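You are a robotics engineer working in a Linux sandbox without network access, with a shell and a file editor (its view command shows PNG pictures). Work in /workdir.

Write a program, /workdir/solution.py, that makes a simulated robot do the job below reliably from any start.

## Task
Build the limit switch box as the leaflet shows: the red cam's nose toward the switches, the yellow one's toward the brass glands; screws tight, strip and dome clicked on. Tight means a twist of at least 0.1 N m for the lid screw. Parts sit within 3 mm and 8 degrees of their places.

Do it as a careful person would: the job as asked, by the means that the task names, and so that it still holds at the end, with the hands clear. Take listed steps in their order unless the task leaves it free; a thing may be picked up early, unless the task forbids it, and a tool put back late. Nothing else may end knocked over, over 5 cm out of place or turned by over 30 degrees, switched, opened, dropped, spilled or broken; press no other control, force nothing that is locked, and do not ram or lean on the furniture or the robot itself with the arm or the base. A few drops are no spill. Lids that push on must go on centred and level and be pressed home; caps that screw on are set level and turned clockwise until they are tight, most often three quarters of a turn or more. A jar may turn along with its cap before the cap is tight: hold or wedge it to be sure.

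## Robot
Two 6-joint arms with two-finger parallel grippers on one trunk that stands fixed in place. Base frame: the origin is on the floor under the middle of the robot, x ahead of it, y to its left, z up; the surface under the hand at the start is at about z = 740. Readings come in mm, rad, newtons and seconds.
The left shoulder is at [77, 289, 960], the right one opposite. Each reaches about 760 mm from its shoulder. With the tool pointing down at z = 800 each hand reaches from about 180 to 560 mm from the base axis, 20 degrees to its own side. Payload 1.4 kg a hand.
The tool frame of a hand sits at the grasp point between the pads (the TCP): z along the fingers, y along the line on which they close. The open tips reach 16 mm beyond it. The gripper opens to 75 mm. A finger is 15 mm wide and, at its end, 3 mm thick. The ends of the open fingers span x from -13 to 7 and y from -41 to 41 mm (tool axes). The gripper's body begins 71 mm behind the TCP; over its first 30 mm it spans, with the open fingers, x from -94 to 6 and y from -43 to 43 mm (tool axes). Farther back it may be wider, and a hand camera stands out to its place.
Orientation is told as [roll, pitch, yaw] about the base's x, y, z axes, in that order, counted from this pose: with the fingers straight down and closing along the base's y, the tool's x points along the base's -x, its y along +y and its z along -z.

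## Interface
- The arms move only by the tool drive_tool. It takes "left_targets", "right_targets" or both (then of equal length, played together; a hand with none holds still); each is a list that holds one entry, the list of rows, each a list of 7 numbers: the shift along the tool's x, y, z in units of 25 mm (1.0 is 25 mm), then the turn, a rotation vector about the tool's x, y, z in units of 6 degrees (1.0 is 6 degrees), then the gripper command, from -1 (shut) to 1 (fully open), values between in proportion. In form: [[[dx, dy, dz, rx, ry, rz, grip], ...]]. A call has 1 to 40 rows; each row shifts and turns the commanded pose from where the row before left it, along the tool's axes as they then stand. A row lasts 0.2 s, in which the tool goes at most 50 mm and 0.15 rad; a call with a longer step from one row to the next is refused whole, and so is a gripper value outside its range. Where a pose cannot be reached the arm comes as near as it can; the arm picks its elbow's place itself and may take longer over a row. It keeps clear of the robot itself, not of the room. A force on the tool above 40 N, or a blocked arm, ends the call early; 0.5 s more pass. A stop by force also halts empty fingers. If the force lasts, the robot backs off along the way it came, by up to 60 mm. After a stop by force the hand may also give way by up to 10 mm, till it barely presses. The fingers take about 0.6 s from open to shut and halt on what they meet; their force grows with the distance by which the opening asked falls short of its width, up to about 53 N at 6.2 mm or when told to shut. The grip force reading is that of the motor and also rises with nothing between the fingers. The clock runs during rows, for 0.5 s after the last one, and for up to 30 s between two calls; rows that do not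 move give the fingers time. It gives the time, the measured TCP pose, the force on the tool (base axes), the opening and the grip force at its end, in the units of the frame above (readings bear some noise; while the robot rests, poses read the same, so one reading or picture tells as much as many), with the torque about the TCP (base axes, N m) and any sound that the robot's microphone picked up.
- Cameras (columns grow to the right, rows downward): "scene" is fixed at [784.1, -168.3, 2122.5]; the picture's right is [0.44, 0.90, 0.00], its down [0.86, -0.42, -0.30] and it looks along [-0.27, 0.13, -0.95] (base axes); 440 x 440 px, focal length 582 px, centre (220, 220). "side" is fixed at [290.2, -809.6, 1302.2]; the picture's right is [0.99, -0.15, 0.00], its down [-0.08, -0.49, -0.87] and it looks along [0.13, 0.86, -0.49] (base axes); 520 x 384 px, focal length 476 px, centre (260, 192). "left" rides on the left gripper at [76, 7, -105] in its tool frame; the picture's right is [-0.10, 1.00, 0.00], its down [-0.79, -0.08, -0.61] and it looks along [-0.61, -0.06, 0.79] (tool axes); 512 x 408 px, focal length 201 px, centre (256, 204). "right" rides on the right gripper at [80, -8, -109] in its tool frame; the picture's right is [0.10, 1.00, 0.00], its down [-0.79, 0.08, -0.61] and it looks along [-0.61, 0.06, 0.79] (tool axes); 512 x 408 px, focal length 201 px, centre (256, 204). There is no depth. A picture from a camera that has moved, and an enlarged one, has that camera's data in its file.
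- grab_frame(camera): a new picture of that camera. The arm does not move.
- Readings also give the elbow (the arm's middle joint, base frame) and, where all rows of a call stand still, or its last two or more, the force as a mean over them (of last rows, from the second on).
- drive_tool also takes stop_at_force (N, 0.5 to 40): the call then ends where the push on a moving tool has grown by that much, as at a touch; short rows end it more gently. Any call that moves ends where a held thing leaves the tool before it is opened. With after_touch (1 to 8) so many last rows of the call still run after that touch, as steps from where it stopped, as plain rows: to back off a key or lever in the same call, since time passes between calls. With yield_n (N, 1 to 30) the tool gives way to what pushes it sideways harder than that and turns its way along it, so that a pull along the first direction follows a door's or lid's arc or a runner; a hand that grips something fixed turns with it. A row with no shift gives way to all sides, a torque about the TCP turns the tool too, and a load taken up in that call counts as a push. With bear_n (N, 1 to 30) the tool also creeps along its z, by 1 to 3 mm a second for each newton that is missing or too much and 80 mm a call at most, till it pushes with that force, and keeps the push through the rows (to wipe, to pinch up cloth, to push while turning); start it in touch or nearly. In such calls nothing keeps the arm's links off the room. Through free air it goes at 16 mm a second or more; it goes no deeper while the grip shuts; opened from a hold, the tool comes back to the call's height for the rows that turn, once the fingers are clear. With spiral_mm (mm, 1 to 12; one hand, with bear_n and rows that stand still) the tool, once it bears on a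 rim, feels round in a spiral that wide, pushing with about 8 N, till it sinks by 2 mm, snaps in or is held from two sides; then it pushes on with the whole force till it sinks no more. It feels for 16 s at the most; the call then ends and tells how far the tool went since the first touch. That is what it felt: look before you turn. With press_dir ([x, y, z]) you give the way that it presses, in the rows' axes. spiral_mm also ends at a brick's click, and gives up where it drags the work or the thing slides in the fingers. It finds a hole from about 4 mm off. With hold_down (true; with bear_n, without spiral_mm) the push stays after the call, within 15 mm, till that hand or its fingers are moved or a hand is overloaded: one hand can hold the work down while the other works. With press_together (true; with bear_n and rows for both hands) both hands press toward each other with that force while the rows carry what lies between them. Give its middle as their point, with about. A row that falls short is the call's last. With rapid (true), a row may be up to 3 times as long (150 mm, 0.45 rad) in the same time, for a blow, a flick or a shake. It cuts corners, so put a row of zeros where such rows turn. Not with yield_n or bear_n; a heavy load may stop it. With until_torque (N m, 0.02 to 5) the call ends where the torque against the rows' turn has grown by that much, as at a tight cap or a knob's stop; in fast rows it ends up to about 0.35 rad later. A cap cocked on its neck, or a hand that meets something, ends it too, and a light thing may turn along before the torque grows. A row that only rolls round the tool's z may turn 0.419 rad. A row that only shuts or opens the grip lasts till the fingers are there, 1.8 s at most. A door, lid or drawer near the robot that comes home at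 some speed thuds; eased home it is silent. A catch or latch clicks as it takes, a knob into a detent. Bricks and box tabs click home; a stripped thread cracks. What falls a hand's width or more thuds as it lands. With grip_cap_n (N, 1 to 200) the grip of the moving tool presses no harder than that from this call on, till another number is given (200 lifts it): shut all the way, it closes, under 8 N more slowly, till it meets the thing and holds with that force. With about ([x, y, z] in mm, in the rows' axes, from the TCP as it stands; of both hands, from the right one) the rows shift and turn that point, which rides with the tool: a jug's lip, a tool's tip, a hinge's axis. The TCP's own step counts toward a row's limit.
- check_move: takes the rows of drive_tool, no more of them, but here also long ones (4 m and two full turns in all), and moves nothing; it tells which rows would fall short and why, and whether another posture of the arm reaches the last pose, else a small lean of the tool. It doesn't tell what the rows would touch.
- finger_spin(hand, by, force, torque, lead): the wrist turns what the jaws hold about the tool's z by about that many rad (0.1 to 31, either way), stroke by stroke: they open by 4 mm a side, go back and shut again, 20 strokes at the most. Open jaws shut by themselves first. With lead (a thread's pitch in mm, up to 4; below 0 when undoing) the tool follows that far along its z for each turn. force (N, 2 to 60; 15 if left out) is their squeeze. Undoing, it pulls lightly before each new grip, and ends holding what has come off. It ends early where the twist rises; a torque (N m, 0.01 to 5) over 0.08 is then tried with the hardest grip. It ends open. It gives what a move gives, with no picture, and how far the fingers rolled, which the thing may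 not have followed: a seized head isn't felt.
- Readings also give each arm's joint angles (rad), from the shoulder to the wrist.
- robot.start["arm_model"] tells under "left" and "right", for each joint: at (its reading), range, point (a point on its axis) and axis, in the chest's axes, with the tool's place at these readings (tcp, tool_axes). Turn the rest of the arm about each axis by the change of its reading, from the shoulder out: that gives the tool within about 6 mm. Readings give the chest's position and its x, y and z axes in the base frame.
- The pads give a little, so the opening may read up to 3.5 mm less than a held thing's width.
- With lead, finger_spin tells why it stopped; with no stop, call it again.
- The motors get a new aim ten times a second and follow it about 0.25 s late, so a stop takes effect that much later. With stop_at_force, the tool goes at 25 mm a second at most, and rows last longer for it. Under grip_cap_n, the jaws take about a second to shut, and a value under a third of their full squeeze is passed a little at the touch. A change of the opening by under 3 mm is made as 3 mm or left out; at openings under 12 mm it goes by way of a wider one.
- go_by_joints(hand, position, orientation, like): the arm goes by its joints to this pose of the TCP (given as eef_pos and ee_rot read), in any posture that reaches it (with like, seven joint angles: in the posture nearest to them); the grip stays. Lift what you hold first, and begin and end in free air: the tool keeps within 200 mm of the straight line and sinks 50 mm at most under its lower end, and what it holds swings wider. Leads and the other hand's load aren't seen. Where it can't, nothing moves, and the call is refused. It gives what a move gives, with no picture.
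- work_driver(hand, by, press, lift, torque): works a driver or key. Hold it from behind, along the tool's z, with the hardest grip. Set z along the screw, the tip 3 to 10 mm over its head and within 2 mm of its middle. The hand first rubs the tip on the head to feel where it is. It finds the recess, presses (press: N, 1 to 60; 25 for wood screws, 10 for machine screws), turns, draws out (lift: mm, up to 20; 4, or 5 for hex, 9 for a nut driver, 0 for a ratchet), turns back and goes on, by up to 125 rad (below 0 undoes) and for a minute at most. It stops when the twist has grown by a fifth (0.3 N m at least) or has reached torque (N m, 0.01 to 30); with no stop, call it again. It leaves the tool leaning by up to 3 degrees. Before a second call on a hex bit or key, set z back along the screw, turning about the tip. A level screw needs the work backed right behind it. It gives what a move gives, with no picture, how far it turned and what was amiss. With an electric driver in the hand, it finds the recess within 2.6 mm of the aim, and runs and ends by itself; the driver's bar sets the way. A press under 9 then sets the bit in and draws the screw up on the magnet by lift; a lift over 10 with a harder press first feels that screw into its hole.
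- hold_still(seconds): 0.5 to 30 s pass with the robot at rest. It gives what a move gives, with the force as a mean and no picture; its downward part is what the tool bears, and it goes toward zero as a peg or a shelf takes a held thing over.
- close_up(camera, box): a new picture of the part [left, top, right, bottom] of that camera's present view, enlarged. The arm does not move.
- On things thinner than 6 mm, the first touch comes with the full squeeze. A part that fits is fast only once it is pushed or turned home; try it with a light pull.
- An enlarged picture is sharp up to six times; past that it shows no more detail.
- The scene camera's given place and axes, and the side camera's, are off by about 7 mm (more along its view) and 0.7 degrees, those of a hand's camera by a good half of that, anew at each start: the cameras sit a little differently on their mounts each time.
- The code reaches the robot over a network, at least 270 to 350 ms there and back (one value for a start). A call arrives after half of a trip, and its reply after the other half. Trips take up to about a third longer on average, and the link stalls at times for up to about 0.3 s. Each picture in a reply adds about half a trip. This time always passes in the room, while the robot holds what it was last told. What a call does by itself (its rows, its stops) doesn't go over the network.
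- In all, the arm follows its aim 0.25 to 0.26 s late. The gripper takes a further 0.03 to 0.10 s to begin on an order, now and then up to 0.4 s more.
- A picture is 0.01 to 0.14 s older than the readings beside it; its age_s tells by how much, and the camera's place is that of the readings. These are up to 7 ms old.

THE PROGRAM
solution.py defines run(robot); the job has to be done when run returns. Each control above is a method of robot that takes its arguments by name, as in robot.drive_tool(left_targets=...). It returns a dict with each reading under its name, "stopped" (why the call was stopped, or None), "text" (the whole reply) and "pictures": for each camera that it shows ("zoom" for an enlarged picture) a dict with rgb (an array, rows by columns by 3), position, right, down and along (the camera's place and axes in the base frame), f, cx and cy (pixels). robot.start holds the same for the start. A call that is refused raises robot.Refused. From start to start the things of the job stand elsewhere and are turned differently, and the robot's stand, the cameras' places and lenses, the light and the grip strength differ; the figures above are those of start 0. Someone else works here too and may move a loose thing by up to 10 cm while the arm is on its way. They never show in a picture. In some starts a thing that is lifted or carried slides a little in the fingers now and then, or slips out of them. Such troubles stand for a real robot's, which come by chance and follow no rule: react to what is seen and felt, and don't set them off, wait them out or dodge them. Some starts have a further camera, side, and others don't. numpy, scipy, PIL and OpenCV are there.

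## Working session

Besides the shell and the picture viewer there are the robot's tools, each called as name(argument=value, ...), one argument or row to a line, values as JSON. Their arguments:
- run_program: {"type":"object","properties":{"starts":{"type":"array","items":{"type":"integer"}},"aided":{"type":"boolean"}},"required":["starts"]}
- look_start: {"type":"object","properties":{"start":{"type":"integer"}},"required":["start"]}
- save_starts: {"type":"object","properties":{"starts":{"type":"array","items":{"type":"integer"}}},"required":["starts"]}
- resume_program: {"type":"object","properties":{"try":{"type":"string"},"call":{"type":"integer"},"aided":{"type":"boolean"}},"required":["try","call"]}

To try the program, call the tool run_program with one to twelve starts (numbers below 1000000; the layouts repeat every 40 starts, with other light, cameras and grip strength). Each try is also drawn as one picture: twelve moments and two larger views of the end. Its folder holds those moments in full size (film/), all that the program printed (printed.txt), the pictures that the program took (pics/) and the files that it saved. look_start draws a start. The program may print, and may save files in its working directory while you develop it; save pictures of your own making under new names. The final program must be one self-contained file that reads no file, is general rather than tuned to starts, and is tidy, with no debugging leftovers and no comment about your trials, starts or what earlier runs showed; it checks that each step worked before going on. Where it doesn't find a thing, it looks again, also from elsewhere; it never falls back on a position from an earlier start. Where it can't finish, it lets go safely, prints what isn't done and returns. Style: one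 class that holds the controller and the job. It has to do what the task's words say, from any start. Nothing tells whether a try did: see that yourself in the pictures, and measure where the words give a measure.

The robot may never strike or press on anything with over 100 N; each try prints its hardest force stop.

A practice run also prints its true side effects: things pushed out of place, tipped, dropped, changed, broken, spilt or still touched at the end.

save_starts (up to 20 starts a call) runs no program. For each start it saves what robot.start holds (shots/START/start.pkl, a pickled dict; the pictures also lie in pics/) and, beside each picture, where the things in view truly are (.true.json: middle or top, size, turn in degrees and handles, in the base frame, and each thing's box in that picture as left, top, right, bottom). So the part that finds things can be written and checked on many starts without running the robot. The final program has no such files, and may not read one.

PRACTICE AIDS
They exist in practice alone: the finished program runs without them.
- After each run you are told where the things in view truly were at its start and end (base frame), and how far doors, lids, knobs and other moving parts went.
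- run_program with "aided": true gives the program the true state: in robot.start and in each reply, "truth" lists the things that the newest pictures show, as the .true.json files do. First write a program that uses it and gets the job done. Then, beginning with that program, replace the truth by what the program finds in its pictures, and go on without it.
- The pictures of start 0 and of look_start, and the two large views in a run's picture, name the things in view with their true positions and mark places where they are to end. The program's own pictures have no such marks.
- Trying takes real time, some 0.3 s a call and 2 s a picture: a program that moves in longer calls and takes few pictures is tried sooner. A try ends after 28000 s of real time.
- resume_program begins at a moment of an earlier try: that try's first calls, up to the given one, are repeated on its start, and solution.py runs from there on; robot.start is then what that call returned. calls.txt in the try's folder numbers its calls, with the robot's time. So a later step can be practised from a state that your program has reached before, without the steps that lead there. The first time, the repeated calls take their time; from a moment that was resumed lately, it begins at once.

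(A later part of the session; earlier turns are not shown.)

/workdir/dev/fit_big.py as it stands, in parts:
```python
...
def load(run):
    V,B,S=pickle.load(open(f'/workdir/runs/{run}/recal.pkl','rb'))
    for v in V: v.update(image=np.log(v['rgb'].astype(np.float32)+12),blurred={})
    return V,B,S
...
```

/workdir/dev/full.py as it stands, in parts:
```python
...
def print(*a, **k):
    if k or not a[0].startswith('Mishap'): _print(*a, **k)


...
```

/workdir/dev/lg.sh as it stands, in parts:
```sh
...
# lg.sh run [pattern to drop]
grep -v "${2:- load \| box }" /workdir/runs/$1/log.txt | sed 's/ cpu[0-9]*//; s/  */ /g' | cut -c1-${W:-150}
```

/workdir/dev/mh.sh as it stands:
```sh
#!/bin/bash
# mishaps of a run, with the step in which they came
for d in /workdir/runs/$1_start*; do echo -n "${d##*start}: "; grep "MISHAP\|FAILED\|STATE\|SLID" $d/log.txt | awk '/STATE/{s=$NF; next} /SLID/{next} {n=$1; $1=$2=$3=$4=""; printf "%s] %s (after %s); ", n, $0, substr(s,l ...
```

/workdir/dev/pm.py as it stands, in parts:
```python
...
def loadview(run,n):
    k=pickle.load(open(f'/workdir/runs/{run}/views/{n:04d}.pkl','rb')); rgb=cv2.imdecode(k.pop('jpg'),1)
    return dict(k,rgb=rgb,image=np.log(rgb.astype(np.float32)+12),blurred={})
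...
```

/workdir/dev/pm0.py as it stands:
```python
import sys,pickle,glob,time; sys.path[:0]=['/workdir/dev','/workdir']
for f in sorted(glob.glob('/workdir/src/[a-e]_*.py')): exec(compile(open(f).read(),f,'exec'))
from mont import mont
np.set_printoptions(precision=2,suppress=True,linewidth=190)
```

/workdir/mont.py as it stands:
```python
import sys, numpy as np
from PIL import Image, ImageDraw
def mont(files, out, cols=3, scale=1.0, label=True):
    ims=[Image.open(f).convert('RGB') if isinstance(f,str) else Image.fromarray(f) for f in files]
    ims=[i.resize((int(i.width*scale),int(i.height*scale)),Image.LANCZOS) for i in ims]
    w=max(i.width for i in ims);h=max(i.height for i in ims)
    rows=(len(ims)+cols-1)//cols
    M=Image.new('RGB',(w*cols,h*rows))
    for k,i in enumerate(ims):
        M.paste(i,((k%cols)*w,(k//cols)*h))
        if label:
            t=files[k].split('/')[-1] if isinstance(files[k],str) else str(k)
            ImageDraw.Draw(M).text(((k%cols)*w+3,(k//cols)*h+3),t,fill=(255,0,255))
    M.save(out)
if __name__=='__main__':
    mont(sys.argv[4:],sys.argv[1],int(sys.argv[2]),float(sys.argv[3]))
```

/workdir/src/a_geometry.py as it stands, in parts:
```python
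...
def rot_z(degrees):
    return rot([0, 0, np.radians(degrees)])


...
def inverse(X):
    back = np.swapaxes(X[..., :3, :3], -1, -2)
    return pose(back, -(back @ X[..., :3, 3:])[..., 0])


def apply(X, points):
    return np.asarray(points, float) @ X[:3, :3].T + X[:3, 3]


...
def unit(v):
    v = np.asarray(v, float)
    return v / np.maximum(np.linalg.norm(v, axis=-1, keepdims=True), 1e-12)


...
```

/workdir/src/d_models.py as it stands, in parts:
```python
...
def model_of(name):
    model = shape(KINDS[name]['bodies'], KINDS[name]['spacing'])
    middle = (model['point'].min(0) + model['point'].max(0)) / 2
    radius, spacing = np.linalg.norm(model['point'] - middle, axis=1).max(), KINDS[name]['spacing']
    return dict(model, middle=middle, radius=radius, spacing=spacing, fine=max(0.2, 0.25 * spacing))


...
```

run_program(
  starts=[105,106,107,108,109,110,111,112,113,114,115,116],
)

```text
start 105: the program ran to its end; ended at 2143 s after 1097 calls; force stops 0; side effects: none; picture: runs/045_start105/film.png
truly, at the start (base frame, mm): switch box base middle [312.0, -33.0, 796.0], turned -152.0 degrees; micro switch middle [417.0, 255.0, 753.0], turned -120.0 degrees; micro switch middle [384.0, 186.0, 753.0], turned -96.0 degrees; switch spacer middle [405.0, 306.0, 751.0], turned 140.0 degrees; red cam middle [405.0, 81.0, 748.0], turned -140.0 degrees; yellow cam middle [513.0, 130.0, 748.0], turned 62.0 degrees; switch box lid middle [472.0, -257.0, 777.0], turned 81.0 degrees; beacon drum middle [478.0, 15.0, 752.0], turned -143.0 degrees; terminal strip middle [269.0, 168.0, 748.0], turned -133.0 degrees; lid screw middle [322.0, -196.0, 752.0], turned -71.0 degrees; lid screw middle [213.0, -324.0, 744.0], turned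 75.0 degrees; clear dome middle [350.0, -278.0, 763.0], turned 8.0 degrees; electric cross screwdriver middle [526.0, 236.0, 899.0], turned -96.0 degrees; way bar (green end pushed in: it drives in; red: o middle [522.0, 236.0, 848.0], slid to 5.0 (shut -5.0, open 5.0); leaflet middle [662.0, -65.0, 873.0], turned -98.0 degrees; electric cross screwdriver shaft middle [527.0, 235.0, 795.0], turned to 0.0 degrees (shut 0.0, open 360.0)
truly, at the end (base frame, mm): switch box base middle [364.0, 71.0, 796.0], turned 26.0 degrees; micro switch middle [335.0, 59.0, 801.0], turned 26.0 degrees; micro switch middle [335.0, 60.0, 785.0], turned 26.0 degrees; switch spacer middle [332.0, 58.0, 793.0], turned 26.0 degrees; red cam middle [360.0, 72.0, 788.0], turned -155.0 degrees; yellow cam middle [364.0, 71.0, 804.0], turned -64.0 degrees; switch box lid middle [363.0, 74.0, 816.0], turned 26.0 degrees; beacon drum middle [363.0, 74.0, 853.0], turned -154.0 degrees; terminal strip middle [394.0, 89.0, 788.0], turned 26.0 degrees; lid screw middle [433.0, 108.0, 788.0], turned 1.0 degrees; lid screw middle [293.0, 39.0, 788.0], turned 89.0 degrees; clear dome middle [363.0, 74.0, 856.0], turned 42.0 degrees
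truly, parts that move: way bar (green end pushed in: it drives in; red: o slides from -5 (shut) to 5 (open) mm: 5 at the start, 5 to 5 on the way, 5 at the end; electric cross screwdriver shaft turns from 0 (shut) to 360 (open) degrees: 0 at the start, -6934.7 to 0 on the way, -6934.7 at the end
The box is built.

start 106: the program ran to its end; ended at 2168 s after 1024 calls; force stops 1, the hardest at 40 N; side effects: none; picture: runs/045_start106/film.png
truly, at the start (base frame, mm): switch box base middle [346.0, -137.0, 796.0], turned -5.0 degrees; micro switch middle [397.0, 212.0, 754.0], turned -89.0 degrees; micro switch middle [449.0, 112.0, 753.0], turned -94.0 degrees; switch spacer middle [306.0, 96.0, 743.0], turned 4.0 degrees; red cam middle [372.0, 46.0, 754.0], turned 118.0 degrees; yellow cam middle [405.0, -3.0, 748.0], turned -113.0 degrees; switch box lid middle [539.0, -68.0, 769.0], turned -54.0 degrees; beacon drum middle [472.0, -530.0, 752.0], turned -142.0 degrees; terminal strip middle [500.0, 246.0, 756.0], turned 135.0 degrees; lid screw middle [455.0, -340.0, 752.0], turned -122.0 degrees; lid screw middle [538.0, -403.0, 752.0], turned -54.0 degrees; clear dome middle [570.0, -259.0, 763.0], turned 84.0 degrees; electric cross screwdriver middle [591.0, 148.0, 899.0], turned -91.0 degrees; way bar (green end pushed in: it drives in; red: o middle [587.0, 149.0, 848.0], slid to 5.0 (shut -5.0, open 5.0); electric cross screwdriver shaft middle [592.0, 148.0, 795.0], turned to 0.0 degrees (shut 0.0, open 360.0)
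truly, at the end (base frame, mm): switch box base middle [357.0, -66.0, 796.0], turned 41.0 degrees; micro switch middle [331.0, -85.0, 785.0], turned 41.0 degrees; micro switch middle [331.0, -84.0, 801.0], turned 42.0 degrees; switch spacer middle [328.0, -87.0, 793.0], turned 42.0 degrees; red cam middle [353.0, -65.0, 788.0], turned -139.0 degrees; yellow cam middle [357.0, -65.0, 804.0], turned -49.0 degrees; switch box lid middle [355.0, -64.0, 816.0], turned -139.0 degrees; beacon drum middle [355.0, -64.0, 853.0], turned -139.0 degrees; terminal strip middle [381.0, -41.0, 788.0], turned -139.0 degrees; lid screw middle [296.0, -115.0, 788.0], turned 177.0 degrees; lid screw middle [414.0, -13.0, 788.0], turned -6.0 degrees; clear dome middle [355.0, -64.0, 856.0], turned 4.0 degrees
truly, parts that move: way bar (green end pushed in: it drives in; red: o slides from -5 (shut) to 5 (open) mm: 5 at the start, 5 to 5 on the way, 5 at the end; electric cross screwdriver shaft turns from 0 (shut) to 360 (open) degrees: 0 at the start, -3927.1 to 0 on the way, -3927.1 at the end
The box is built.

start 107: the program ran to its end; ended at 1967 s after 1002 calls; force stops 0; side effects: none; picture: runs/045_start107/film.png
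truly, at the start (base frame, mm): switch box base middle [593.0, 85.0, 796.0], turned 161.0 degrees; micro switch middle [504.0, 200.0, 753.0], turned -74.0 degrees; micro switch middle [479.0, 271.0, 753.0], turned -82.0 degrees; switch spacer middle [436.0, 169.0, 751.0], turned 19.0 degrees; red cam middle [364.0, 186.0, 748.0], turned 68.0 degrees; yellow cam middle [571.0, 307.0, 756.0], turned -24.0 degrees; switch box lid middle [631.0, -240.0, 777.0], turned -86.0 degrees; beacon drum middle [628.0, -76.0, 752.0], turned 84.0 degrees; terminal strip middle [414.0, -59.0, 748.0], turned -17.0 degrees; lid screw middle [342.0, 19.0, 744.0], turned -119.0 degrees; lid screw middle [477.0, -211.0, 752.0], turned -179.0 degrees; clear dome middle [520.0, -373.0, 759.0], turned -180.0 degrees; electric cross screwdriver middle [641.0, 262.0, 899.0], turned -86.0 degrees; way bar (green end pushed in: it drives in; red: o middle [637.0, 262.0, 848.0], slid to 5.0 (shut -5.0, open 5.0); electric cross screwdriver shaft middle [642.0, 262.0, 795.0], turned to 0.0 degrees (shut 0.0, open 360.0)
truly, at the end (base frame, mm): switch box base middle [376.0, 43.0, 796.0], turned -154.0 degrees; micro switch middle [406.0, 54.0, 785.0], turned -154.0 degrees; micro switch middle [406.0, 54.0, 801.0], turned -154.0 degrees; switch spacer middle [409.0, 55.0, 793.0], turned 26.0 degrees; red cam middle [380.0, 41.0, 788.0], turned 25.0 degrees; yellow cam middle [376.0, 43.0, 804.0], turned 116.0 degrees; switch box lid middle [377.0, 40.0, 816.0], turned -154.0 degrees; beacon drum middle [377.0, 40.0, 853.0], turned -154.0 degrees; terminal strip middle [346.0, 25.0, 788.0], turned 26.0 degrees; lid screw middle [307.0, 7.0, 788.0], turned 109.0 degrees; lid screw middle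 [448.0, 74.0, 788.0], turned 144.0 degrees; clear dome middle [377.0, 40.0, 856.0], turned -132.0 degrees
truly, parts that move: way bar (green end pushed in: it drives in; red: o slides from -5 (shut) to 5 (open) mm: 5 at the start, 5 to 5 on the way, 5 at the end; electric cross screwdriver shaft turns from 0 (shut) to 360 (open) degrees: 0 at the start, -3915.5 to 0 on the way, -3915.5 at the end
The box is built.

start 108: the program ran to its end; ended at 2050 s after 999 calls; force stops 0; side effects: none; picture: runs/045_start108/film.png
truly, at the start (base frame, mm): switch box base middle [506.0, 91.0, 796.0], turned -116.0 degrees; micro switch middle [437.0, 341.0, 753.0], turned -85.0 degrees; micro switch middle [425.0, 286.0, 753.0], turned -119.0 degrees; switch spacer middle [286.0, 120.0, 743.0], turned -179.0 degrees; red cam middle [385.0, 163.0, 751.0], turned -152.0 degrees; yellow cam middle [360.0, 67.0, 748.0], turned -126.0 degrees; switch box lid middle [513.0, -226.0, 777.0], turned -90.0 degrees; beacon drum middle [294.0, 44.0, 752.0], turned -78.0 degrees; terminal strip middle [309.0, 283.0, 752.0], turned 52.0 degrees; lid screw middle [491.0, -373.0, 744.0], turned -153.0 degrees; lid screw middle [398.0, -22.0, 744.0], turned -131.0 degrees; clear dome middle [327.0, -65.0, 755.0], turned -38.0 degrees; electric cross screwdriver middle [559.0, 274.0, 899.0], turned -90.0 degrees; way bar (green end pushed in: it drives in; red: o middle [554.0, 274.0, 848.0], slid to 5.0 (shut -5.0, open 5.0); electric cross screwdriver shaft middle [560.0, 274.0, 795.0], turned to 0.0 degrees (shut 0.0, open 360.0)
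truly, at the end (base frame, mm): switch box base middle [435.0, 17.0, 796.0], turned -140.0 degrees; micro switch middle [461.0, 35.0, 785.0], turned -140.0 degrees; micro switch middle [461.0, 35.0, 801.0], turned -140.0 degrees; switch spacer middle [464.0, 37.0, 793.0], turned 40.0 degrees; red cam middle [439.0, 16.0, 788.0], turned 40.0 degrees; yellow cam middle [435.0, 16.0, 804.0], turned 130.0 degrees; switch box lid middle [436.0, 14.0, 816.0], turned -140.0 degrees; beacon drum middle [436.0, 15.0, 853.0], turned -141.0 degrees; terminal strip middle [410.0, -8.0, 788.0], turned -140.0 degrees; lid screw middle [497.0, 64.0, 788.0], turned -22.0 degrees; lid screw middle [377.0, -35.0, 788.0], turned 110.0 degrees; clear dome middle [436.0, 14.0, 856.0], turned 167.0 degrees
truly, parts that move: way bar (green end pushed in: it drives in; red: o slides from -5 (shut) to 5 (open) mm: 5 at the start, 5 to 5 on the way, 5 at the end; electric cross screwdriver shaft turns from 0 (shut) to 360 (open) degrees: 0 at the start, -3827.8 to 0 on the way, -3827.7 at the end
The box is built.

start 109: the program ran to its end; ended at 1652 s after 883 calls; force stops 0; side effects: none; picture: runs/045_start109/film.png
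truly, at the start (base frame, mm): switch box base middle [465.0, 111.0, 796.0], turned -4.0 degrees; micro switch middle [405.0, 357.0, 753.0], turned -88.0 degrees; micro switch middle [389.0, 280.0, 758.0], turned -99.0 degrees; switch spacer middle [289.0, 239.0, 743.0], turned -3.0 degrees; red cam middle [494.0, 350.0, 756.0], turned -20.0 degrees; yellow cam middle [599.0, 159.0, 748.0], turned -30.0 degrees; switch box lid middle [632.0, -266.0, 774.0], turned -10.0 degrees; beacon drum middle [311.0, 5.0, 752.0], turned 163.0 degrees; terminal strip middle [288.0, 134.0, 748.0], turned -84.0 degrees; lid screw middle [362.0, -32.0, 744.0], turned 140.0 degrees; lid screw middle [406.0, 9.0, 744.0], turned -170.0 degrees; clear dome middle [320.0, -367.0, 755.0], turned -82.0 degrees; electric cross screwdriver middle [571.0, 324.0, 899.0], turned -88.0 degrees; way bar (green end pushed in: it drives in; red: o middle [567.0, 324.0, 848.0], slid to 5.0 (shut -5.0, open 5.0); electric cross screwdriver shaft middle [572.0, 324.0, 795.0], turned to 0.0 degrees (shut 0.0, open 360.0)
truly, at the end (base frame, mm): switch box base middle [434.0, 113.0, 796.0], turned 25.0 degrees; micro switch middle [404.0, 102.0, 785.0], turned 25.0 degrees; micro switch middle [404.0, 101.0, 801.0], turned 25.0 degrees; switch spacer middle [401.0, 100.0, 793.0], turned 25.0 degrees; red cam middle [430.0, 114.0, 788.0], turned -155.0 degrees; yellow cam middle [434.0, 113.0, 804.0], turned -65.0 degrees; switch box lid middle [432.0, 115.0, 816.0], turned 25.0 degrees; beacon drum middle [433.0, 115.0, 853.0], turned -155.0 degrees; terminal strip middle [464.0, 130.0, 788.0], turned 25.0 degrees; lid screw middle [362.0, 82.0, 788.0], turned -18.0 degrees; lid screw middle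 [503.0, 148.0, 788.0], turned 172.0 degrees; clear dome middle [432.0, 115.0, 856.0], turned -93.0 degrees; electric cross screwdriver middle [570.0, 325.0, 899.0], turned -87.0 degrees
truly, parts that move: way bar (green end pushed in: it drives in; red: o slides from -5 (shut) to 5 (open) mm: 5 at the start, 5 to 5 on the way, 5 at the end; electric cross screwdriver shaft turns from 0 (shut) to 360 (open) degrees: 0 at the start, -3890.3 to 0 on the way, -3890.3 at the end
The box is built.

start 110: the program ran to its end; ended at 1868 s after 936 calls; force stops 0; side effects: none; picture: runs/045_start110/film.png
truly, at the start (base frame, mm): switch box base middle [413.0, 30.0, 796.0], turned -90.0 degrees; micro switch middle [408.0, 343.0, 753.0], turned -87.0 degrees; micro switch middle [414.0, 284.0, 753.0], turned -75.0 degrees; switch spacer middle [291.0, -8.0, 743.0], turned -115.0 degrees; red cam middle [416.0, 172.0, 748.0], turned -29.0 degrees; yellow cam middle [516.0, 30.0, 748.0], turned 108.0 degrees; switch box lid middle [433.0, -233.0, 777.0], turned -106.0 degrees; beacon drum middle [260.0, 52.0, 752.0], turned -89.0 degrees; terminal strip middle [523.0, 126.0, 748.0], turned 56.0 degrees; lid screw middle [346.0, 166.0, 744.0], turned 90.0 degrees; lid screw middle [304.0, 124.0, 744.0], turned -7.0 degrees; clear dome middle [287.0, -316.0, 759.0], turned -1.0 degrees; electric cross screwdriver middle [541.0, 284.0, 899.0], turned -96.0 degrees; way bar (green end pushed in: it drives in; red: o middle [536.0, 284.0, 848.0], slid to 5.0 (shut -5.0, open 5.0); electric cross screwdriver shaft middle [542.0, 284.0, 795.0], turned to 0.0 degrees (shut 0.0, open 360.0); leaflet middle [706.0, 54.0, 873.0], turned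 -111.0 degrees
truly, at the end (base frame, mm): switch box base middle [394.0, 63.0, 796.0], turned 23.0 degrees; micro switch middle [364.0, 53.0, 801.0], turned 23.0 degrees; micro switch middle [364.0, 53.0, 785.0], turned 23.0 degrees; switch spacer middle [361.0, 52.0, 793.0], turned 23.0 degrees; red cam middle [391.0, 64.0, 788.0], turned -157.0 degrees; yellow cam middle [394.0, 63.0, 804.0], turned -71.0 degrees; switch box lid middle [393.0, 65.0, 816.0], turned -157.0 degrees; beacon drum middle [393.0, 65.0, 853.0], turned 23.0 degrees; terminal strip middle [426.0, 79.0, 788.0], turned 23.0 degrees; lid screw middle [465.0, 96.0, 788.0], turned -12.0 degrees; lid screw middle [322.0, 35.0, 788.0], turned 136.0 degrees; clear dome middle [393.0, 65.0, 856.0], turned -148.0 degrees
truly, parts that move: way bar (green end pushed in: it drives in; red: o slides from -5 (shut) to 5 (open) mm: 5 at the start, 5 to 5 on the way, 5 at the end; electric cross screwdriver shaft turns from 0 (shut) to 360 (open) degrees: 0 at the start, -3854.6 to 0 on the way, -3854.6 at the end
The box is built.

start 111: the program ran to its end; ended at 1726 s after 899 calls; force stops 0; side effects: none; picture: runs/045_start111/film.png
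truly, at the start (base frame, mm): switch box base middle [598.0, 10.0, 796.0], turned 89.0 degrees; micro switch middle [495.0, 349.0, 753.0], turned -101.0 degrees; micro switch middle [438.0, 285.0, 759.0], turned -99.0 degrees; switch spacer middle [472.0, 212.0, 749.0], turned -141.0 degrees; red cam middle [659.0, 172.0, 748.0], turned -79.0 degrees; yellow cam middle [583.0, 195.0, 748.0], turned -110.0 degrees; switch box lid middle [593.0, -215.0, 777.0], turned -84.0 degrees; beacon drum middle [463.0, -156.0, 760.0], turned 7.0 degrees; terminal strip middle [435.0, 34.0, 748.0], turned -22.0 degrees; lid screw middle [455.0, -32.0, 744.0], turned 72.0 degrees; lid screw middle [392.0, 96.0, 744.0], turned -152.0 degrees; clear dome middle [361.0, -101.0, 755.0], turned -66.0 degrees; electric cross screwdriver middle [626.0, 329.0, 899.0], turned -86.0 degrees; way bar (green end pushed in: it drives in; red: o middle [621.0, 328.0, 848.0], slid to 5.0 (shut -5.0, open 5.0); electric cross screwdriver shaft middle [626.0, 329.0, 795.0], turned to 0.0 degrees (shut 0.0, open 360.0)
truly, at the end (base frame, mm): switch box base middle [370.0, 122.0, 796.0], turned 26.0 degrees; micro switch middle [341.0, 110.0, 785.0], turned 26.0 degrees; micro switch middle [341.0, 110.0, 801.0], turned 26.0 degrees; switch spacer middle [338.0, 108.0, 793.0], turned -154.0 degrees; red cam middle [366.0, 123.0, 788.0], turned -154.0 degrees; yellow cam middle [371.0, 121.0, 804.0], turned -64.0 degrees; switch box lid middle [369.0, 124.0, 816.0], turned 26.0 degrees; beacon drum middle [369.0, 124.0, 853.0], turned 27.0 degrees; terminal strip middle [400.0, 139.0, 788.0], turned 26.0 degrees; lid screw middle [299.0, 89.0, 788.0], turned 164.0 degrees; lid screw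 middle [439.0, 158.0, 788.0], turned 171.0 degrees; clear dome middle [369.0, 124.0, 856.0], turned -53.0 degrees
truly, parts that move: way bar (green end pushed in: it drives in; red: o slides from -5 (shut) to 5 (open) mm: 5 at the start, 5 to 5 on the way, 5 at the end; electric cross screwdriver shaft turns from 0 (shut) to 360 (open) degrees: 0 at the start, -3881.3 to 0 on the way, -3881.2 at the end
The box is built.

start 112: the program ran to its end; ended at 1753 s after 880 calls; force stops 0; side effects: none; picture: runs/045_start112/film.png
truly, at the start (base frame, mm): switch box base middle [475.0, -39.0, 796.0], turned -80.0 degrees; micro switch middle [370.0, 296.0, 759.0], turned -81.0 degrees; micro switch middle [439.0, 241.0, 753.0], turned -98.0 degrees; switch spacer middle [243.0, 226.0, 743.0], turned 88.0 degrees; red cam middle [320.0, 71.0, 748.0], turned -157.0 degrees; yellow cam middle [224.0, -45.0, 748.0], turned -35.0 degrees; switch box lid middle [517.0, -324.0, 774.0], turned 83.0 degrees; beacon drum middle [455.0, 111.0, 752.0], turned 129.0 degrees; terminal strip middle [283.0, 6.0, 748.0], turned -110.0 degrees; lid screw middle [385.0, -394.0, 744.0], turned -70.0 degrees; lid screw middle [394.0, -180.0, 752.0], turned 76.0 degrees; clear dome middle [313.0, -338.0, 760.0], turned -7.0 degrees; electric cross screwdriver middle [554.0, 256.0, 899.0], turned -95.0 degrees; way bar (green end pushed in: it drives in; red: o middle [549.0, 256.0, 848.0], slid to 5.0 (shut -5.0, open 5.0); electric cross screwdriver shaft middle [555.0, 256.0, 795.0], turned to 0.0 degrees (shut 0.0, open 360.0)
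truly, at the end (base frame, mm): switch box base middle [370.0, -16.0, 796.0], turned -155.0 degrees; micro switch middle [399.0, -5.0, 801.0], turned -155.0 degrees; micro switch middle [400.0, -5.0, 785.0], turned -155.0 degrees; switch spacer middle [403.0, -4.0, 793.0], turned -155.0 degrees; red cam middle [374.0, -17.0, 788.0], turned 25.0 degrees; yellow cam middle [369.0, -16.0, 804.0], turned 115.0 degrees; switch box lid middle [371.0, -19.0, 816.0], turned -155.0 degrees; beacon drum middle [371.0, -18.0, 853.0], turned -155.0 degrees; terminal strip middle [339.0, -33.0, 788.0], turned -155.0 degrees; lid screw middle [300.0, -51.0, 788.0], turned 52.0 degrees; lid screw middle [441.0, 15.0, 788.0], turned -19.0 degrees; clear dome middle [371.0, -19.0, 856.0], turned -121.0 degrees
truly, parts that move: way bar (green end pushed in: it drives in; red: o slides from -5 (shut) to 5 (open) mm: 5 at the start, 5 to 5 on the way, 5 at the end; electric cross screwdriver shaft turns from 0 (shut) to 360 (open) degrees: 0 at the start, -3922.7 to 0 on the way, -3922.7 at the end
The box is built.

start 113: the program ran to its end; ended at 1744 s after 889 calls; force stops 0; side effects: none; picture: runs/045_start113/film.png
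truly, at the start (base frame, mm): switch box base middle [565.0, -85.0, 796.0], turned -29.0 degrees; micro switch middle [440.0, 218.0, 753.0], turned -97.0 degrees; micro switch middle [395.0, 178.0, 759.0], turned -86.0 degrees; switch spacer middle [302.0, 286.0, 743.0], turned 167.0 degrees; red cam middle [393.0, 114.0, 756.0], turned -86.0 degrees; yellow cam middle [322.0, 369.0, 748.0], turned 127.0 degrees; switch box lid middle [605.0, -306.0, 777.0], turned -73.0 degrees; beacon drum middle [375.0, -141.0, 752.0], turned -126.0 degrees; terminal strip middle [299.0, 44.0, 748.0], turned -63.0 degrees; lid screw middle [446.0, -77.0, 744.0], turned -89.0 degrees; lid screw middle [513.0, -412.0, 744.0], turned 147.0 degrees; clear dome middle [474.0, -253.0, 763.0], turned 135.0 degrees; electric cross screwdriver middle [580.0, 232.0, 899.0], turned -83.0 degrees; way bar (green end pushed in: it drives in; red: o middle [575.0, 232.0, 848.0], slid to 5.0 (shut -5.0, open 5.0)
truly, at the end (base frame, mm): switch box base middle [386.0, -13.0, 796.0], turned 23.0 degrees; micro switch middle [356.0, -24.0, 785.0], turned 23.0 degrees; micro switch middle [356.0, -23.0, 801.0], turned 24.0 degrees; switch spacer middle [353.0, -25.0, 793.0], turned -156.0 degrees; red cam middle [382.0, -12.0, 788.0], turned -156.0 degrees; yellow cam middle [386.0, -13.0, 804.0], turned -66.0 degrees; switch box lid middle [385.0, -11.0, 816.0], turned 24.0 degrees; beacon drum middle [385.0, -11.0, 853.0], turned -156.0 degrees; terminal strip middle [417.0, 3.0, 788.0], turned 24.0 degrees; lid screw middle [457.0, 20.0, 788.0], turned 50.0 degrees; lid screw middle [313.0, -42.0, 788.0], turned -156.0 degrees; clear dome middle [385.0, -11.0, 856.0], turned 87.0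 degrees
truly, parts that move: way bar (green end pushed in: it drives in; red: o slides from -5 (shut) to 5 (open) mm: 5 at the start, 5 to 5 on the way, 5 at the end; electric cross screwdriver shaft turns from 0 (shut) to 360 (open) degrees: 0 at the start, -3947.4 to 0 on the way, -3947.4 at the end
The box is built.

start 114: the program ran to its end; ended at 1690 s after 856 calls; force stops 0; side effects: none; picture: runs/045_start114/film.png
truly, at the start (base frame, mm): switch box base middle [408.0, 74.0, 796.0], turned -12.0 degrees; micro switch middle [493.0, 216.0, 753.0], turned -103.0 degrees; micro switch middle [490.0, 290.0, 753.0], turned -123.0 degrees; switch spacer middle [567.0, 159.0, 743.0], turned 130.0 degrees; red cam middle [320.0, 312.0, 748.0], turned -162.0 degrees; yellow cam middle [533.0, 350.0, 756.0], turned -178.0 degrees; switch box lid middle [601.0, -152.0, 777.0], turned 91.0 degrees; beacon drum middle [568.0, 69.0, 752.0], turned 155.0 degrees; terminal strip middle [641.0, 145.0, 748.0], turned -64.0 degrees; lid screw middle [495.0, -65.0, 744.0], turned 139.0 degrees; lid screw middle [422.0, -102.0, 744.0], turned 105.0 degrees; clear dome middle [599.0, -352.0, 755.0], turned -124.0 degrees; electric cross screwdriver middle [623.0, 283.0, 899.0], turned -87.0 degrees; way bar (green end pushed in: it drives in; red: o middle [619.0, 282.0, 848.0], slid to 5.0 (shut -5.0, open 5.0); electric cross screwdriver shaft middle [624.0, 283.0, 795.0], turned to 0.0 degrees (shut 0.0, open 360.0)
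truly, at the end (base frame, mm): switch box base middle [373.0, 63.0, 796.0], turned 25.0 degrees; micro switch middle [343.0, 52.0, 785.0], turned 25.0 degrees; micro switch middle [344.0, 52.0, 801.0], turned 25.0 degrees; switch spacer middle [341.0, 50.0, 793.0], turned -156.0 degrees; red cam middle [370.0, 63.0, 788.0], turned -155.0 degrees; yellow cam middle [373.0, 62.0, 804.0], turned -65.0 degrees; switch box lid middle [372.0, 65.0, 816.0], turned -155.0 degrees; beacon drum middle [372.0, 65.0, 853.0], turned -155.0 degrees; terminal strip middle [404.0, 80.0, 788.0], turned 25.0 degrees; lid screw middle [443.0, 98.0, 788.0], turned -26.0 degrees; lid screw middle [302.0, 32.0, 788.0], turned 85.0 degrees; clear dome middle [372.0, 65.0, 856.0], turned -71.0 degrees
truly, parts that move: way bar (green end pushed in: it drives in; red: o slides from -5 (shut) to 5 (open) mm: 5 at the start, 5 to 5 on the way, 5 at the end; electric cross screwdriver shaft turns from 0 (shut) to 360 (open) degrees: 0 at the start, -3828.4 to 0 on the way, -3828.3 at the end
The box is built.

start 115: the program ran to its end; ended at 1778 s after 906 calls; force stops 0; side effects: none; picture: runs/045_start115/film.png
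truly, at the start (base frame, mm): switch box base middle [472.0, 47.0, 796.0], turned -4.0 degrees; micro switch middle [382.0, 266.0, 753.0], turned -95.0 degrees; micro switch middle [432.0, 211.0, 753.0], turned -85.0 degrees; switch spacer middle [475.0, 172.0, 751.0], turned 113.0 degrees; red cam middle [491.0, 295.0, 753.0], turned 45.0 degrees; yellow cam middle [563.0, 406.0, 748.0], turned -28.0 degrees; switch box lid middle [518.0, -378.0, 774.0], turned -89.0 degrees; beacon drum middle [460.0, -65.0, 752.0], turned -158.0 degrees; terminal strip middle [403.0, 143.0, 753.0], turned 3.0 degrees; lid screw middle [359.0, -239.0, 744.0], turned 160.0 degrees; lid screw middle [313.0, -33.0, 744.0], turned -86.0 degrees; clear dome middle [382.0, -99.0, 755.0], turned 136.0 degrees; electric cross screwdriver middle [553.0, 269.0, 899.0], turned -85.0 degrees; way bar (green end pushed in: it drives in; red: o middle [548.0, 269.0, 848.0], slid to 5.0 (shut -5.0, open 5.0); electric cross screwdriver shaft middle [554.0, 269.0, 795.0], turned to 0.0 degrees (shut 0.0, open 360.0)
truly, at the end (base frame, mm): switch box base middle [383.0, 80.0, 796.0], turned 27.0 degrees; micro switch middle [353.0, 68.0, 801.0], turned 27.0 degrees; micro switch middle [353.0, 67.0, 785.0], turned 27.0 degrees; switch spacer middle [350.0, 66.0, 793.0], turned -153.0 degrees; red cam middle [379.0, 81.0, 788.0], turned -153.0 degrees; yellow cam middle [383.0, 79.0, 804.0], turned -64.0 degrees; switch box lid middle [381.0, 82.0, 816.0], turned 27.0 degrees; beacon drum middle [381.0, 82.0, 853.0], turned -153.0 degrees; terminal strip middle [413.0, 98.0, 788.0], turned 27.0 degrees; lid screw middle [312.0, 47.0, 788.0], turned -26.0 degrees; lid screw middle [451.0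, 117.0, 788.0], turned -50.0 degrees; clear dome middle [381.0, 82.0, 856.0], turned -134.0 degrees
truly, parts that move: way bar (green end pushed in: it drives in; red: o slides from -5 (shut) to 5 (open) mm: 5 at the start, 5 to 5 on the way, 5 at the end; electric cross screwdriver shaft turns from 0 (shut) to 360 (open) degrees: 0 at the start, -3940.5 to 0 on the way, -3940.5 at the end
The box is built.

start 116: the program ran to its end; ended at 1648 s after 828 calls; force stops 0; side effects: none; picture: runs/045_start116/film.png
truly, at the start (base frame, mm): switch box base middle [449.0, -89.0, 796.0], turned -83.0 degrees; micro switch middle [382.0, 231.0, 753.0], turned -97.0 degrees; micro switch middle [370.0, 177.0, 753.0], turned -99.0 degrees; switch spacer middle [468.0, 299.0, 743.0], turned 51.0 degrees; red cam middle [336.0, 11.0, 748.0], turned -74.0 degrees; yellow cam middle [365.0, 364.0, 748.0], turned -154.0 degrees; switch box lid middle [564.0, -371.0, 775.0], turned 107.0 degrees; beacon drum middle [262.0, -253.0, 752.0], turned 12.0 degrees; terminal strip middle [555.0, -24.0, 748.0], turned 46.0 degrees; lid screw middle [366.0, -442.0, 744.0], turned -151.0 degrees; lid screw middle [255.0, 3.0, 744.0], turned 156.0 degrees; clear dome middle [296.0, -63.0, 755.0], turned -39.0 degrees; electric cross screwdriver middle [501.0, 202.0, 899.0], turned -85.0 degrees; way bar (green end pushed in: it drives in; red: o middle [497.0, 202.0, 848.0], slid to 5.0 (shut -5.0, open 5.0); electric cross screwdriver shaft middle [502.0, 202.0, 795.0], turned to 0.0 degrees (shut 0.0, open 360.0)
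truly, at the end (base frame, mm): switch box base middle [429.0, -25.0, 796.0], turned -139.0 degrees; micro switch middle [455.0, -7.0, 801.0], turned -139.0 degrees; micro switch middle [455.0, -7.0, 785.0], turned -139.0 degrees; switch spacer middle [457.0, -4.0, 793.0], turned -139.0 degrees; red cam middle [433.0, -25.0, 788.0], turned 40.0 degrees; yellow cam middle [429.0, -25.0, 804.0], turned 131.0 degrees; switch box lid middle [430.0, -28.0, 816.0], turned -139.0 degrees; beacon drum middle [430.0, -27.0, 853.0], turned -139.0 degrees; terminal strip middle [404.0, -50.0, 788.0], turned 41.0 degrees; lid screw middle [371.0, -78.0, 788.0], turned 5.0 degrees; lid screw middle [490.0, 24.0, 788.0], turned -33.0 degrees; clear dome middle [430.0, -28.0, 856.0], turned -11.0 degrees
truly, parts that move: way bar (green end pushed in: it drives in; red: o slides from -5 (shut) to 5 (open) mm: 5 at the start, 5 to 5 on the way, 5 at the end; electric cross screwdriver shaft turns from 0 (shut) to 360 (open) degrees: 0 at the start, -3841.2 to 0 on the way, -3841.2 at the end
The box is built.
```

```bash
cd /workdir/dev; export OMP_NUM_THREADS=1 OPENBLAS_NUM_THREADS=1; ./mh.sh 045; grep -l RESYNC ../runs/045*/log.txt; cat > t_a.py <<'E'
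from pm import *
run='045_start110'; best={}
for f in sorted(glob.glob(f'/workdir/runs/{run}/views/*.pkl')):
    k=pickle.load(open(f,'rb')); n=int(f[-8:-4])
    for name,ax in (('lid',1),('strip',0),('drum',1)):
        if name in k['things']:
            X=k['things'][name]['X']; m=apply(X,model_of(name)['middle'])
            if np.linalg.norm(m-k['point'])<(30 if name=='lid' else 5) and k['radius']<model_of(name)['radius']*1.3+25:
                e=unit(apply(inverse(X),k['camera'][:3,3])-model_of(name)['middle'])
                for s in (1,-1):
                    if s*e[ax]>best.get((name,s),(-9,))[0]: best[name,s]=(s*e[ax],n)
print(best)
mont([loadview(run,best[name,s][1])['rgb'] for s in (1,-1) for name in ('lid','strip','drum')],'/tmp/v.png',3,0.8)
E
python3 t_a.py
```

```text
105: [812] first screw did not come tight (after second_screw); [864] first screw did not come tight (after second_screw); 
106: [208] base slipped out of fingers (after ind_the_parts); [254] base slipped out of fingers (after ind_the_parts); [702] left arm was stopped on its way (after second_screw); [787] right arm was stopped on its way (after e_first_screw); [802] right arm was stopped on its way (after e_first_screw); [915] drum is not where it was (after e_driver_back); 
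107: [542] lid is not where it was (after of_the_driver); 
108: 
109: 
110: [861] dome has slid too far in fingers (after drum); 
111: 
112: [511] first screw sits badly in fingers (after lid); 
113: 
114: 
115: 
116: 
{('lid', 1): (np.float64(0.203010154266744), 926), ('lid', -1): (np.float64(0.5274730304638571), 708), ('strip', 1): (np.float64(0.5884036003186593), 127), ('strip', -1): (np.float64(0.5357834928371858), 397), ('drum', 1): (np.float64(0.5312523162703637), 134), ('drum', -1): (np.float64(0.3607867576324189), 132)}
```

View /tmp/v.png

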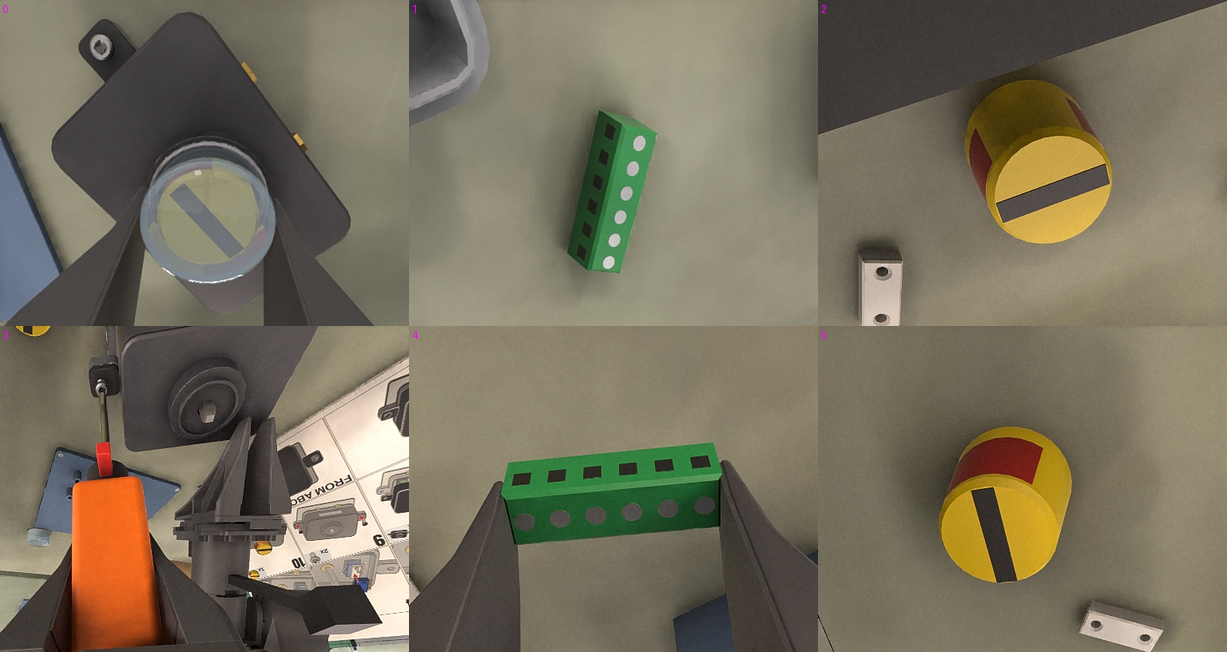

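```bash
cd /workdir/dev; export OMP_NUM_THREADS=1 OPENBLAS_NUM_THREADS=1; cat > t_a.py <<'E'
from pm import *
# true yaws at the start, from the run reply
T={105:(81,-133),107:(-86,-17),109:(-10,-84),110:(-106,56),111:(-84,-22),112:(83,-110),114:(91,-64),116:(107,46)}
best={}
for K,yaws in T.items():
  run=f'045_start{K}'
  for f in sorted(glob.glob(f'/workdir/runs/{run}/views/*.pkl'))[45:90]:
    k=pickle.load(open(f,'rb')); n=int(f[-8:-4])
    for (name,ax),yaw in zip((('lid',1),('strip',0)),yaws):
        if name in k['things'] and n<175:
            X=k['things'][name]['X']; m=apply(X,model_of(name)['middle'])
            if np.linalg.norm(m-k['point'])<5:
                e=unit(k['camera'][:3,3]-m)@rot_z(yaw)
                for s in (1,-1):
                    if s*e[ax]>best.get((name,s),(-9,))[0]: best[name,s]=(round(s*e[ax],2),run,n)
print(best)
mont([loadview(*best[name,s][1:])['rgb'] for name in ('lid','strip') for s in (1,-1)],'/tmp/v.png',4,0.6)
E
python3 t_a.py; f(){ awk "/STATE $2/,/STATE $3/" ../runs/045_start$1/log.txt | grep -v -E " (box|load|watch) " | sed 's/ cpu[0-9]*//; s/  */ /g' | cut -c1-200; }; f 105 second_screw tighten_the_first | awk '!/running/ || NR%4==0' | cut -c1-130; echo; f 106 second_screw tighten_the_second | grep -v running
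```

```text
{('lid', 1): (np.float64(0.46), '045_start109', 121), ('lid', -1): (np.float64(0.51), '045_start109', 119), ('strip', 1): (np.float64(0.57), '045_start114', 129), ('strip', -1): (np.float64(0.59), '045_start107', 129)}
[752 1464s] STATE second_screw
 [755] drive_tool {'grip_cap_n': 200} None 
[762 1495s] grip driver 41.6 42 57.7 [ 0. 0.99 -1.57]
[764 1502s] sag [-1.88 -0.18 -2.67 0.1 0.34 -0.2 ] [1.1, 0.4, -2.9]
[766 1502s] DRIVING first screw 1.25 30.35
[773 1525s] HOLD [ 1.5 -2.45 -3.1 -1.19 -0.5 -0.34] [-0.5, 0.1, 20.3]
[779 1530s] OFFSET [-1.67 2.76 23.32 0.65 -0.11 0.23] [4.7, -1.4, -1.8]
[783 1535s] OFFSET [-1.74 -2. 8.14 -0.54 0.1 -0.89] [-1.5, 0.6, -3.7]
[787 1540s] OFFSET [ 0.86 2.08 8.4 0.66 -0.25 0.32] [0.3, -0.4, -3.6]
[790 1545s] SLID [-4.91 0.49 3.12 -0.43 -2.93 -0.34]
[791 1545s] OFFSET [-0.67 -6.72 7.99 -2.96 0.18 -0.58] [0.5, -0.2, -3.2]
[795 1550s] OFFSET [-0.21 -0.2 8.85 -0.43 0.14 0.38] [-0.9, 0.6, -4.2]
[799 1558s] OFFSET [ 0.63 0.83 -4.77 0.21 -0.03 -0.31] [-3.8, 1.9, -5.1]
[802 1564s] running [ 4.06 2.93 -7.28] [-0.2, 0.0, 6.2] [-0.01, -0.09, 0.04]
[806 1568s] running [-18.85 43.24 -42.62] [-0.4, 0.3, -2.8] [-0.05, -0.07, -0.03]
[812 1589s] MISHAP the first screw did not come tight
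[820 1611s] DRIVING first screw 3.11 27.12
[829 1645s] HOLD [ 3.21 2.05 -4.32 0.48 -0.9 -1.13] [-0.4, 0.2, 17.1]
[834 1650s] SLID [ 0.06 -0.04 0.22 0.16 0.02 0.26]
[835 1650s] OFFSET [-1.37 -0.23 25.06 0.19 0.22 -0.47] [-0.3, 0.0, -2.6]
[838 1655s] SLID [-0.31 -0.24 0.59 -0.45 -0.17 -1.35]
[839 1655s] OFFSET [-0.25 -2.02 7.33 -0.23 0.14 1.26] [-0.6, -0.3, -4.2]
[843 1660s] OFFSET [ 0.07 1. 8. 0.28 -0.22 -1.28] [2.0, -0.5, -2.2]
[847 1665s] OFFSET [ 0.03 -0.17 8.51 -0.17 0.03 0.23] [0.5, -0.2, -3.2]
[851 1672s] OFFSET [ 0.97 0.76 -4.34 0.28 -0.04 0.79] [2.2, -1.0, -2.3]
[853 1677s] running [-0.35 4.76 -7.33] [0.9, -0.5, 2.3] [0.03, -0.06, 0.0]
[857 1682s] running [10. 1.47 -8.09] [1.6, -0.8, 7.2] [0.0, -0.12, -0.04]
[864 1703s] MISHAP the first screw did not come tight
[872 1724s] DRIVING first screw 4.23 27.13
[881 1759s] HOLD [ 8.2 0.89 -4.65 -0.14 -1.21 -1.35] [0.1, 1.1, 18.8]
[887 1764s] OFFSET [-1.82 0.1 25.21 0.8 -0.15 0.34] [0.1, -0.8, -3.3]
[890 1769s] SLID [ 9.03 0.39 -5.84 -0.3 4.55 -0.04]
[891 1769s] OFFSET [ 4.12 10.15 9.56 4.16 -1.99 0.32] [-0.5, -0.4, -3.0]
[894 1775s] SLID [-2.1 -0.04 1.49 0.09 -1.07 0.16]
[895 1775s] OFFSET [-1.96 -2.9 6.51 -0.98 0.7 -0.17] [-0.1, -0.2, -3.0]
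[899 1780s] OFFSET [ 0.42 -0.73 8.54 -0.47 0.07 -0.1 ] [-0.7, 0.1, -3.1]
[903 1787s] OFFSET [ 1.04 1.5 0.83 0.72 -0.5 0.31] [0.7, 0.5, -1.3]
[907 1795s] running [ 2.12 4.53 -2.92] [0.1, -1.6, 5.2] [-0.08, -0.03, 0.04]
[911 1799s] running [ 2.17 5.46 -7.04] [-0.9, 0.5, 6.2] [-0.13, -0.05, 0.01]
 [912] drive_tool {} None heard: click
[920 1817s] CONFIRM first screw 0.87 [ 0.58 -0. 0.49 0.54 -0.56 -0.27]
[920 1817s] STATE tighten_the_first_screw

[687 1480s] STATE second_screw
 [690] drive_tool {'grip_cap_n': 200} None 
[697 1510s] grip driver 42.0 42 50.5 [-2.38 1.75 -3.27]
[699 1517s] sag [ 2.61 0.33 -66.88 0.39 3.37 0.7 ] [-2.4, 1.5, -29.5]
[701 1517s] DRIVING first screw 1.19 44.63
 [702] drive_tool {} stopped in row 8 (left hand): the force on the tool passed its limit at 40 N (the readings are from after the stop); the commanded pose is now the measured one stopped in row 8 (l
[702 1521s] MISHAP the left arm was stopped on its way
[718 1548s] inspect driver 1.0 [584.25 154.52 849.57] -19.44 0.88
 [720] drive_tool {'grip_cap_n': 200} None 
[728 1577s] grip driver 41.8 42 50.6 [-0.8 0.82 -3.64]
[730 1584s] sag [ 0.09 -0.64 -4.47 0.16 0.28 0.27] [-0.1, -0.4, -3.6]
[732 1584s] SLID [ 4.3 -1.01 0.45 0. 0.34 -0.57]
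[732 1584s] DRIVING first screw 1.23 45.34
[740 1608s] HOLD [ 0.9 -0.04 -1.5 -0.89 -0.66 0.12] [-0.2, 1.1, 17.1]
[742 1608s] SLID [ 0.26 0.2 -0.19 -0.31 -0.04 -0.13]
[746 1612s] OFFSET [-2.32 0.99 21.62 0.56 0.2 -0.25] [-1.3, 0.1, -2.3]
[750 1617s] OFFSET [-0.12 1.07 8.61 0.5 -0.75 0.52] [-1.3, 1.1, -4.5]
[753 1622s] SLID [ 0.17 -0.11 -0.03 -0.74 0.05 -0.93]
[754 1622s] OFFSET [-0.24 -0.47 8.89 -0.07 -0.09 0.45] [-2.6, 0.9, -3.6]
[758 1629s] OFFSET [ 1.87 2.82 2.09 1.01 -0.7 1.12] [-1.7, 2.1, -1.2]
 [766] drive_tool {} None heard: click
[774 1658s] CONFIRM first screw 0.0 [0. 0. 0. 0. 0. 0.]
[778 1669s] CONFIRM first screw 0.93 [ 0.28 0.54 0.26 0.59 -0.32 0.04]
[778 1669s] STATE tighten_the_first_screw
[778 1669s] DRIVING second screw 3.5 46.7
 [787] drive_tool {} None right hand out of reach, approached as far as the arm can: row 6 (row 6: the arm would meet the other arm; short by 4.0 mm and 0.017 rad)
[787 1701s] MISHAP the right arm was stopped on its way
[796 1726s] DRIVING second screw 7.43 46.7
 [802] drive_tool {} None right hand out of reach, approached as far as the arm can: row 4 (row 4: the arm would meet the other arm; short by 8.0 mm and 0.0 rad)
[802 1748s] MISHAP the right arm was stopped on its way
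[811 1771s] DRIVING second screw 10.55 46.7
[820 1806s] HOLD [-0.96 -0.37 -4.07 -0.49 0.17 0.09] [-0.2, 0.7, 19.2]
[822 1806s] SLID [ 1.43 0.27 27.44 0.42 -3.8 0.72]
[826 1811s] OFFSET [-0.18 0.56 18. 0.08 -0.48 -0.4 ] [0.0, 0.9, -3.6]
[830 1816s] OFFSET [-0.76 -0.12 6.45 0.05 -0.46 -0.11] [-0.5, 1.0, -3.0]
[834 1823s] OFFSET [-1.41 -1.86 -0.48 -0.27 0.1 -0.09] [0.3, -0.1, -1.5]
 [842] drive_tool {} None heard: click
[850 1854s] CONFIRM second screw 0.0 [0. 0. 0. 0. 0. 0.]
[854 1865s] CONFIRM second screw 0.86 [-0.76 -0.24 0.41 -0.83 1.91 -0.21]
[854 1865s] STATE tighten_the_second_screw
```

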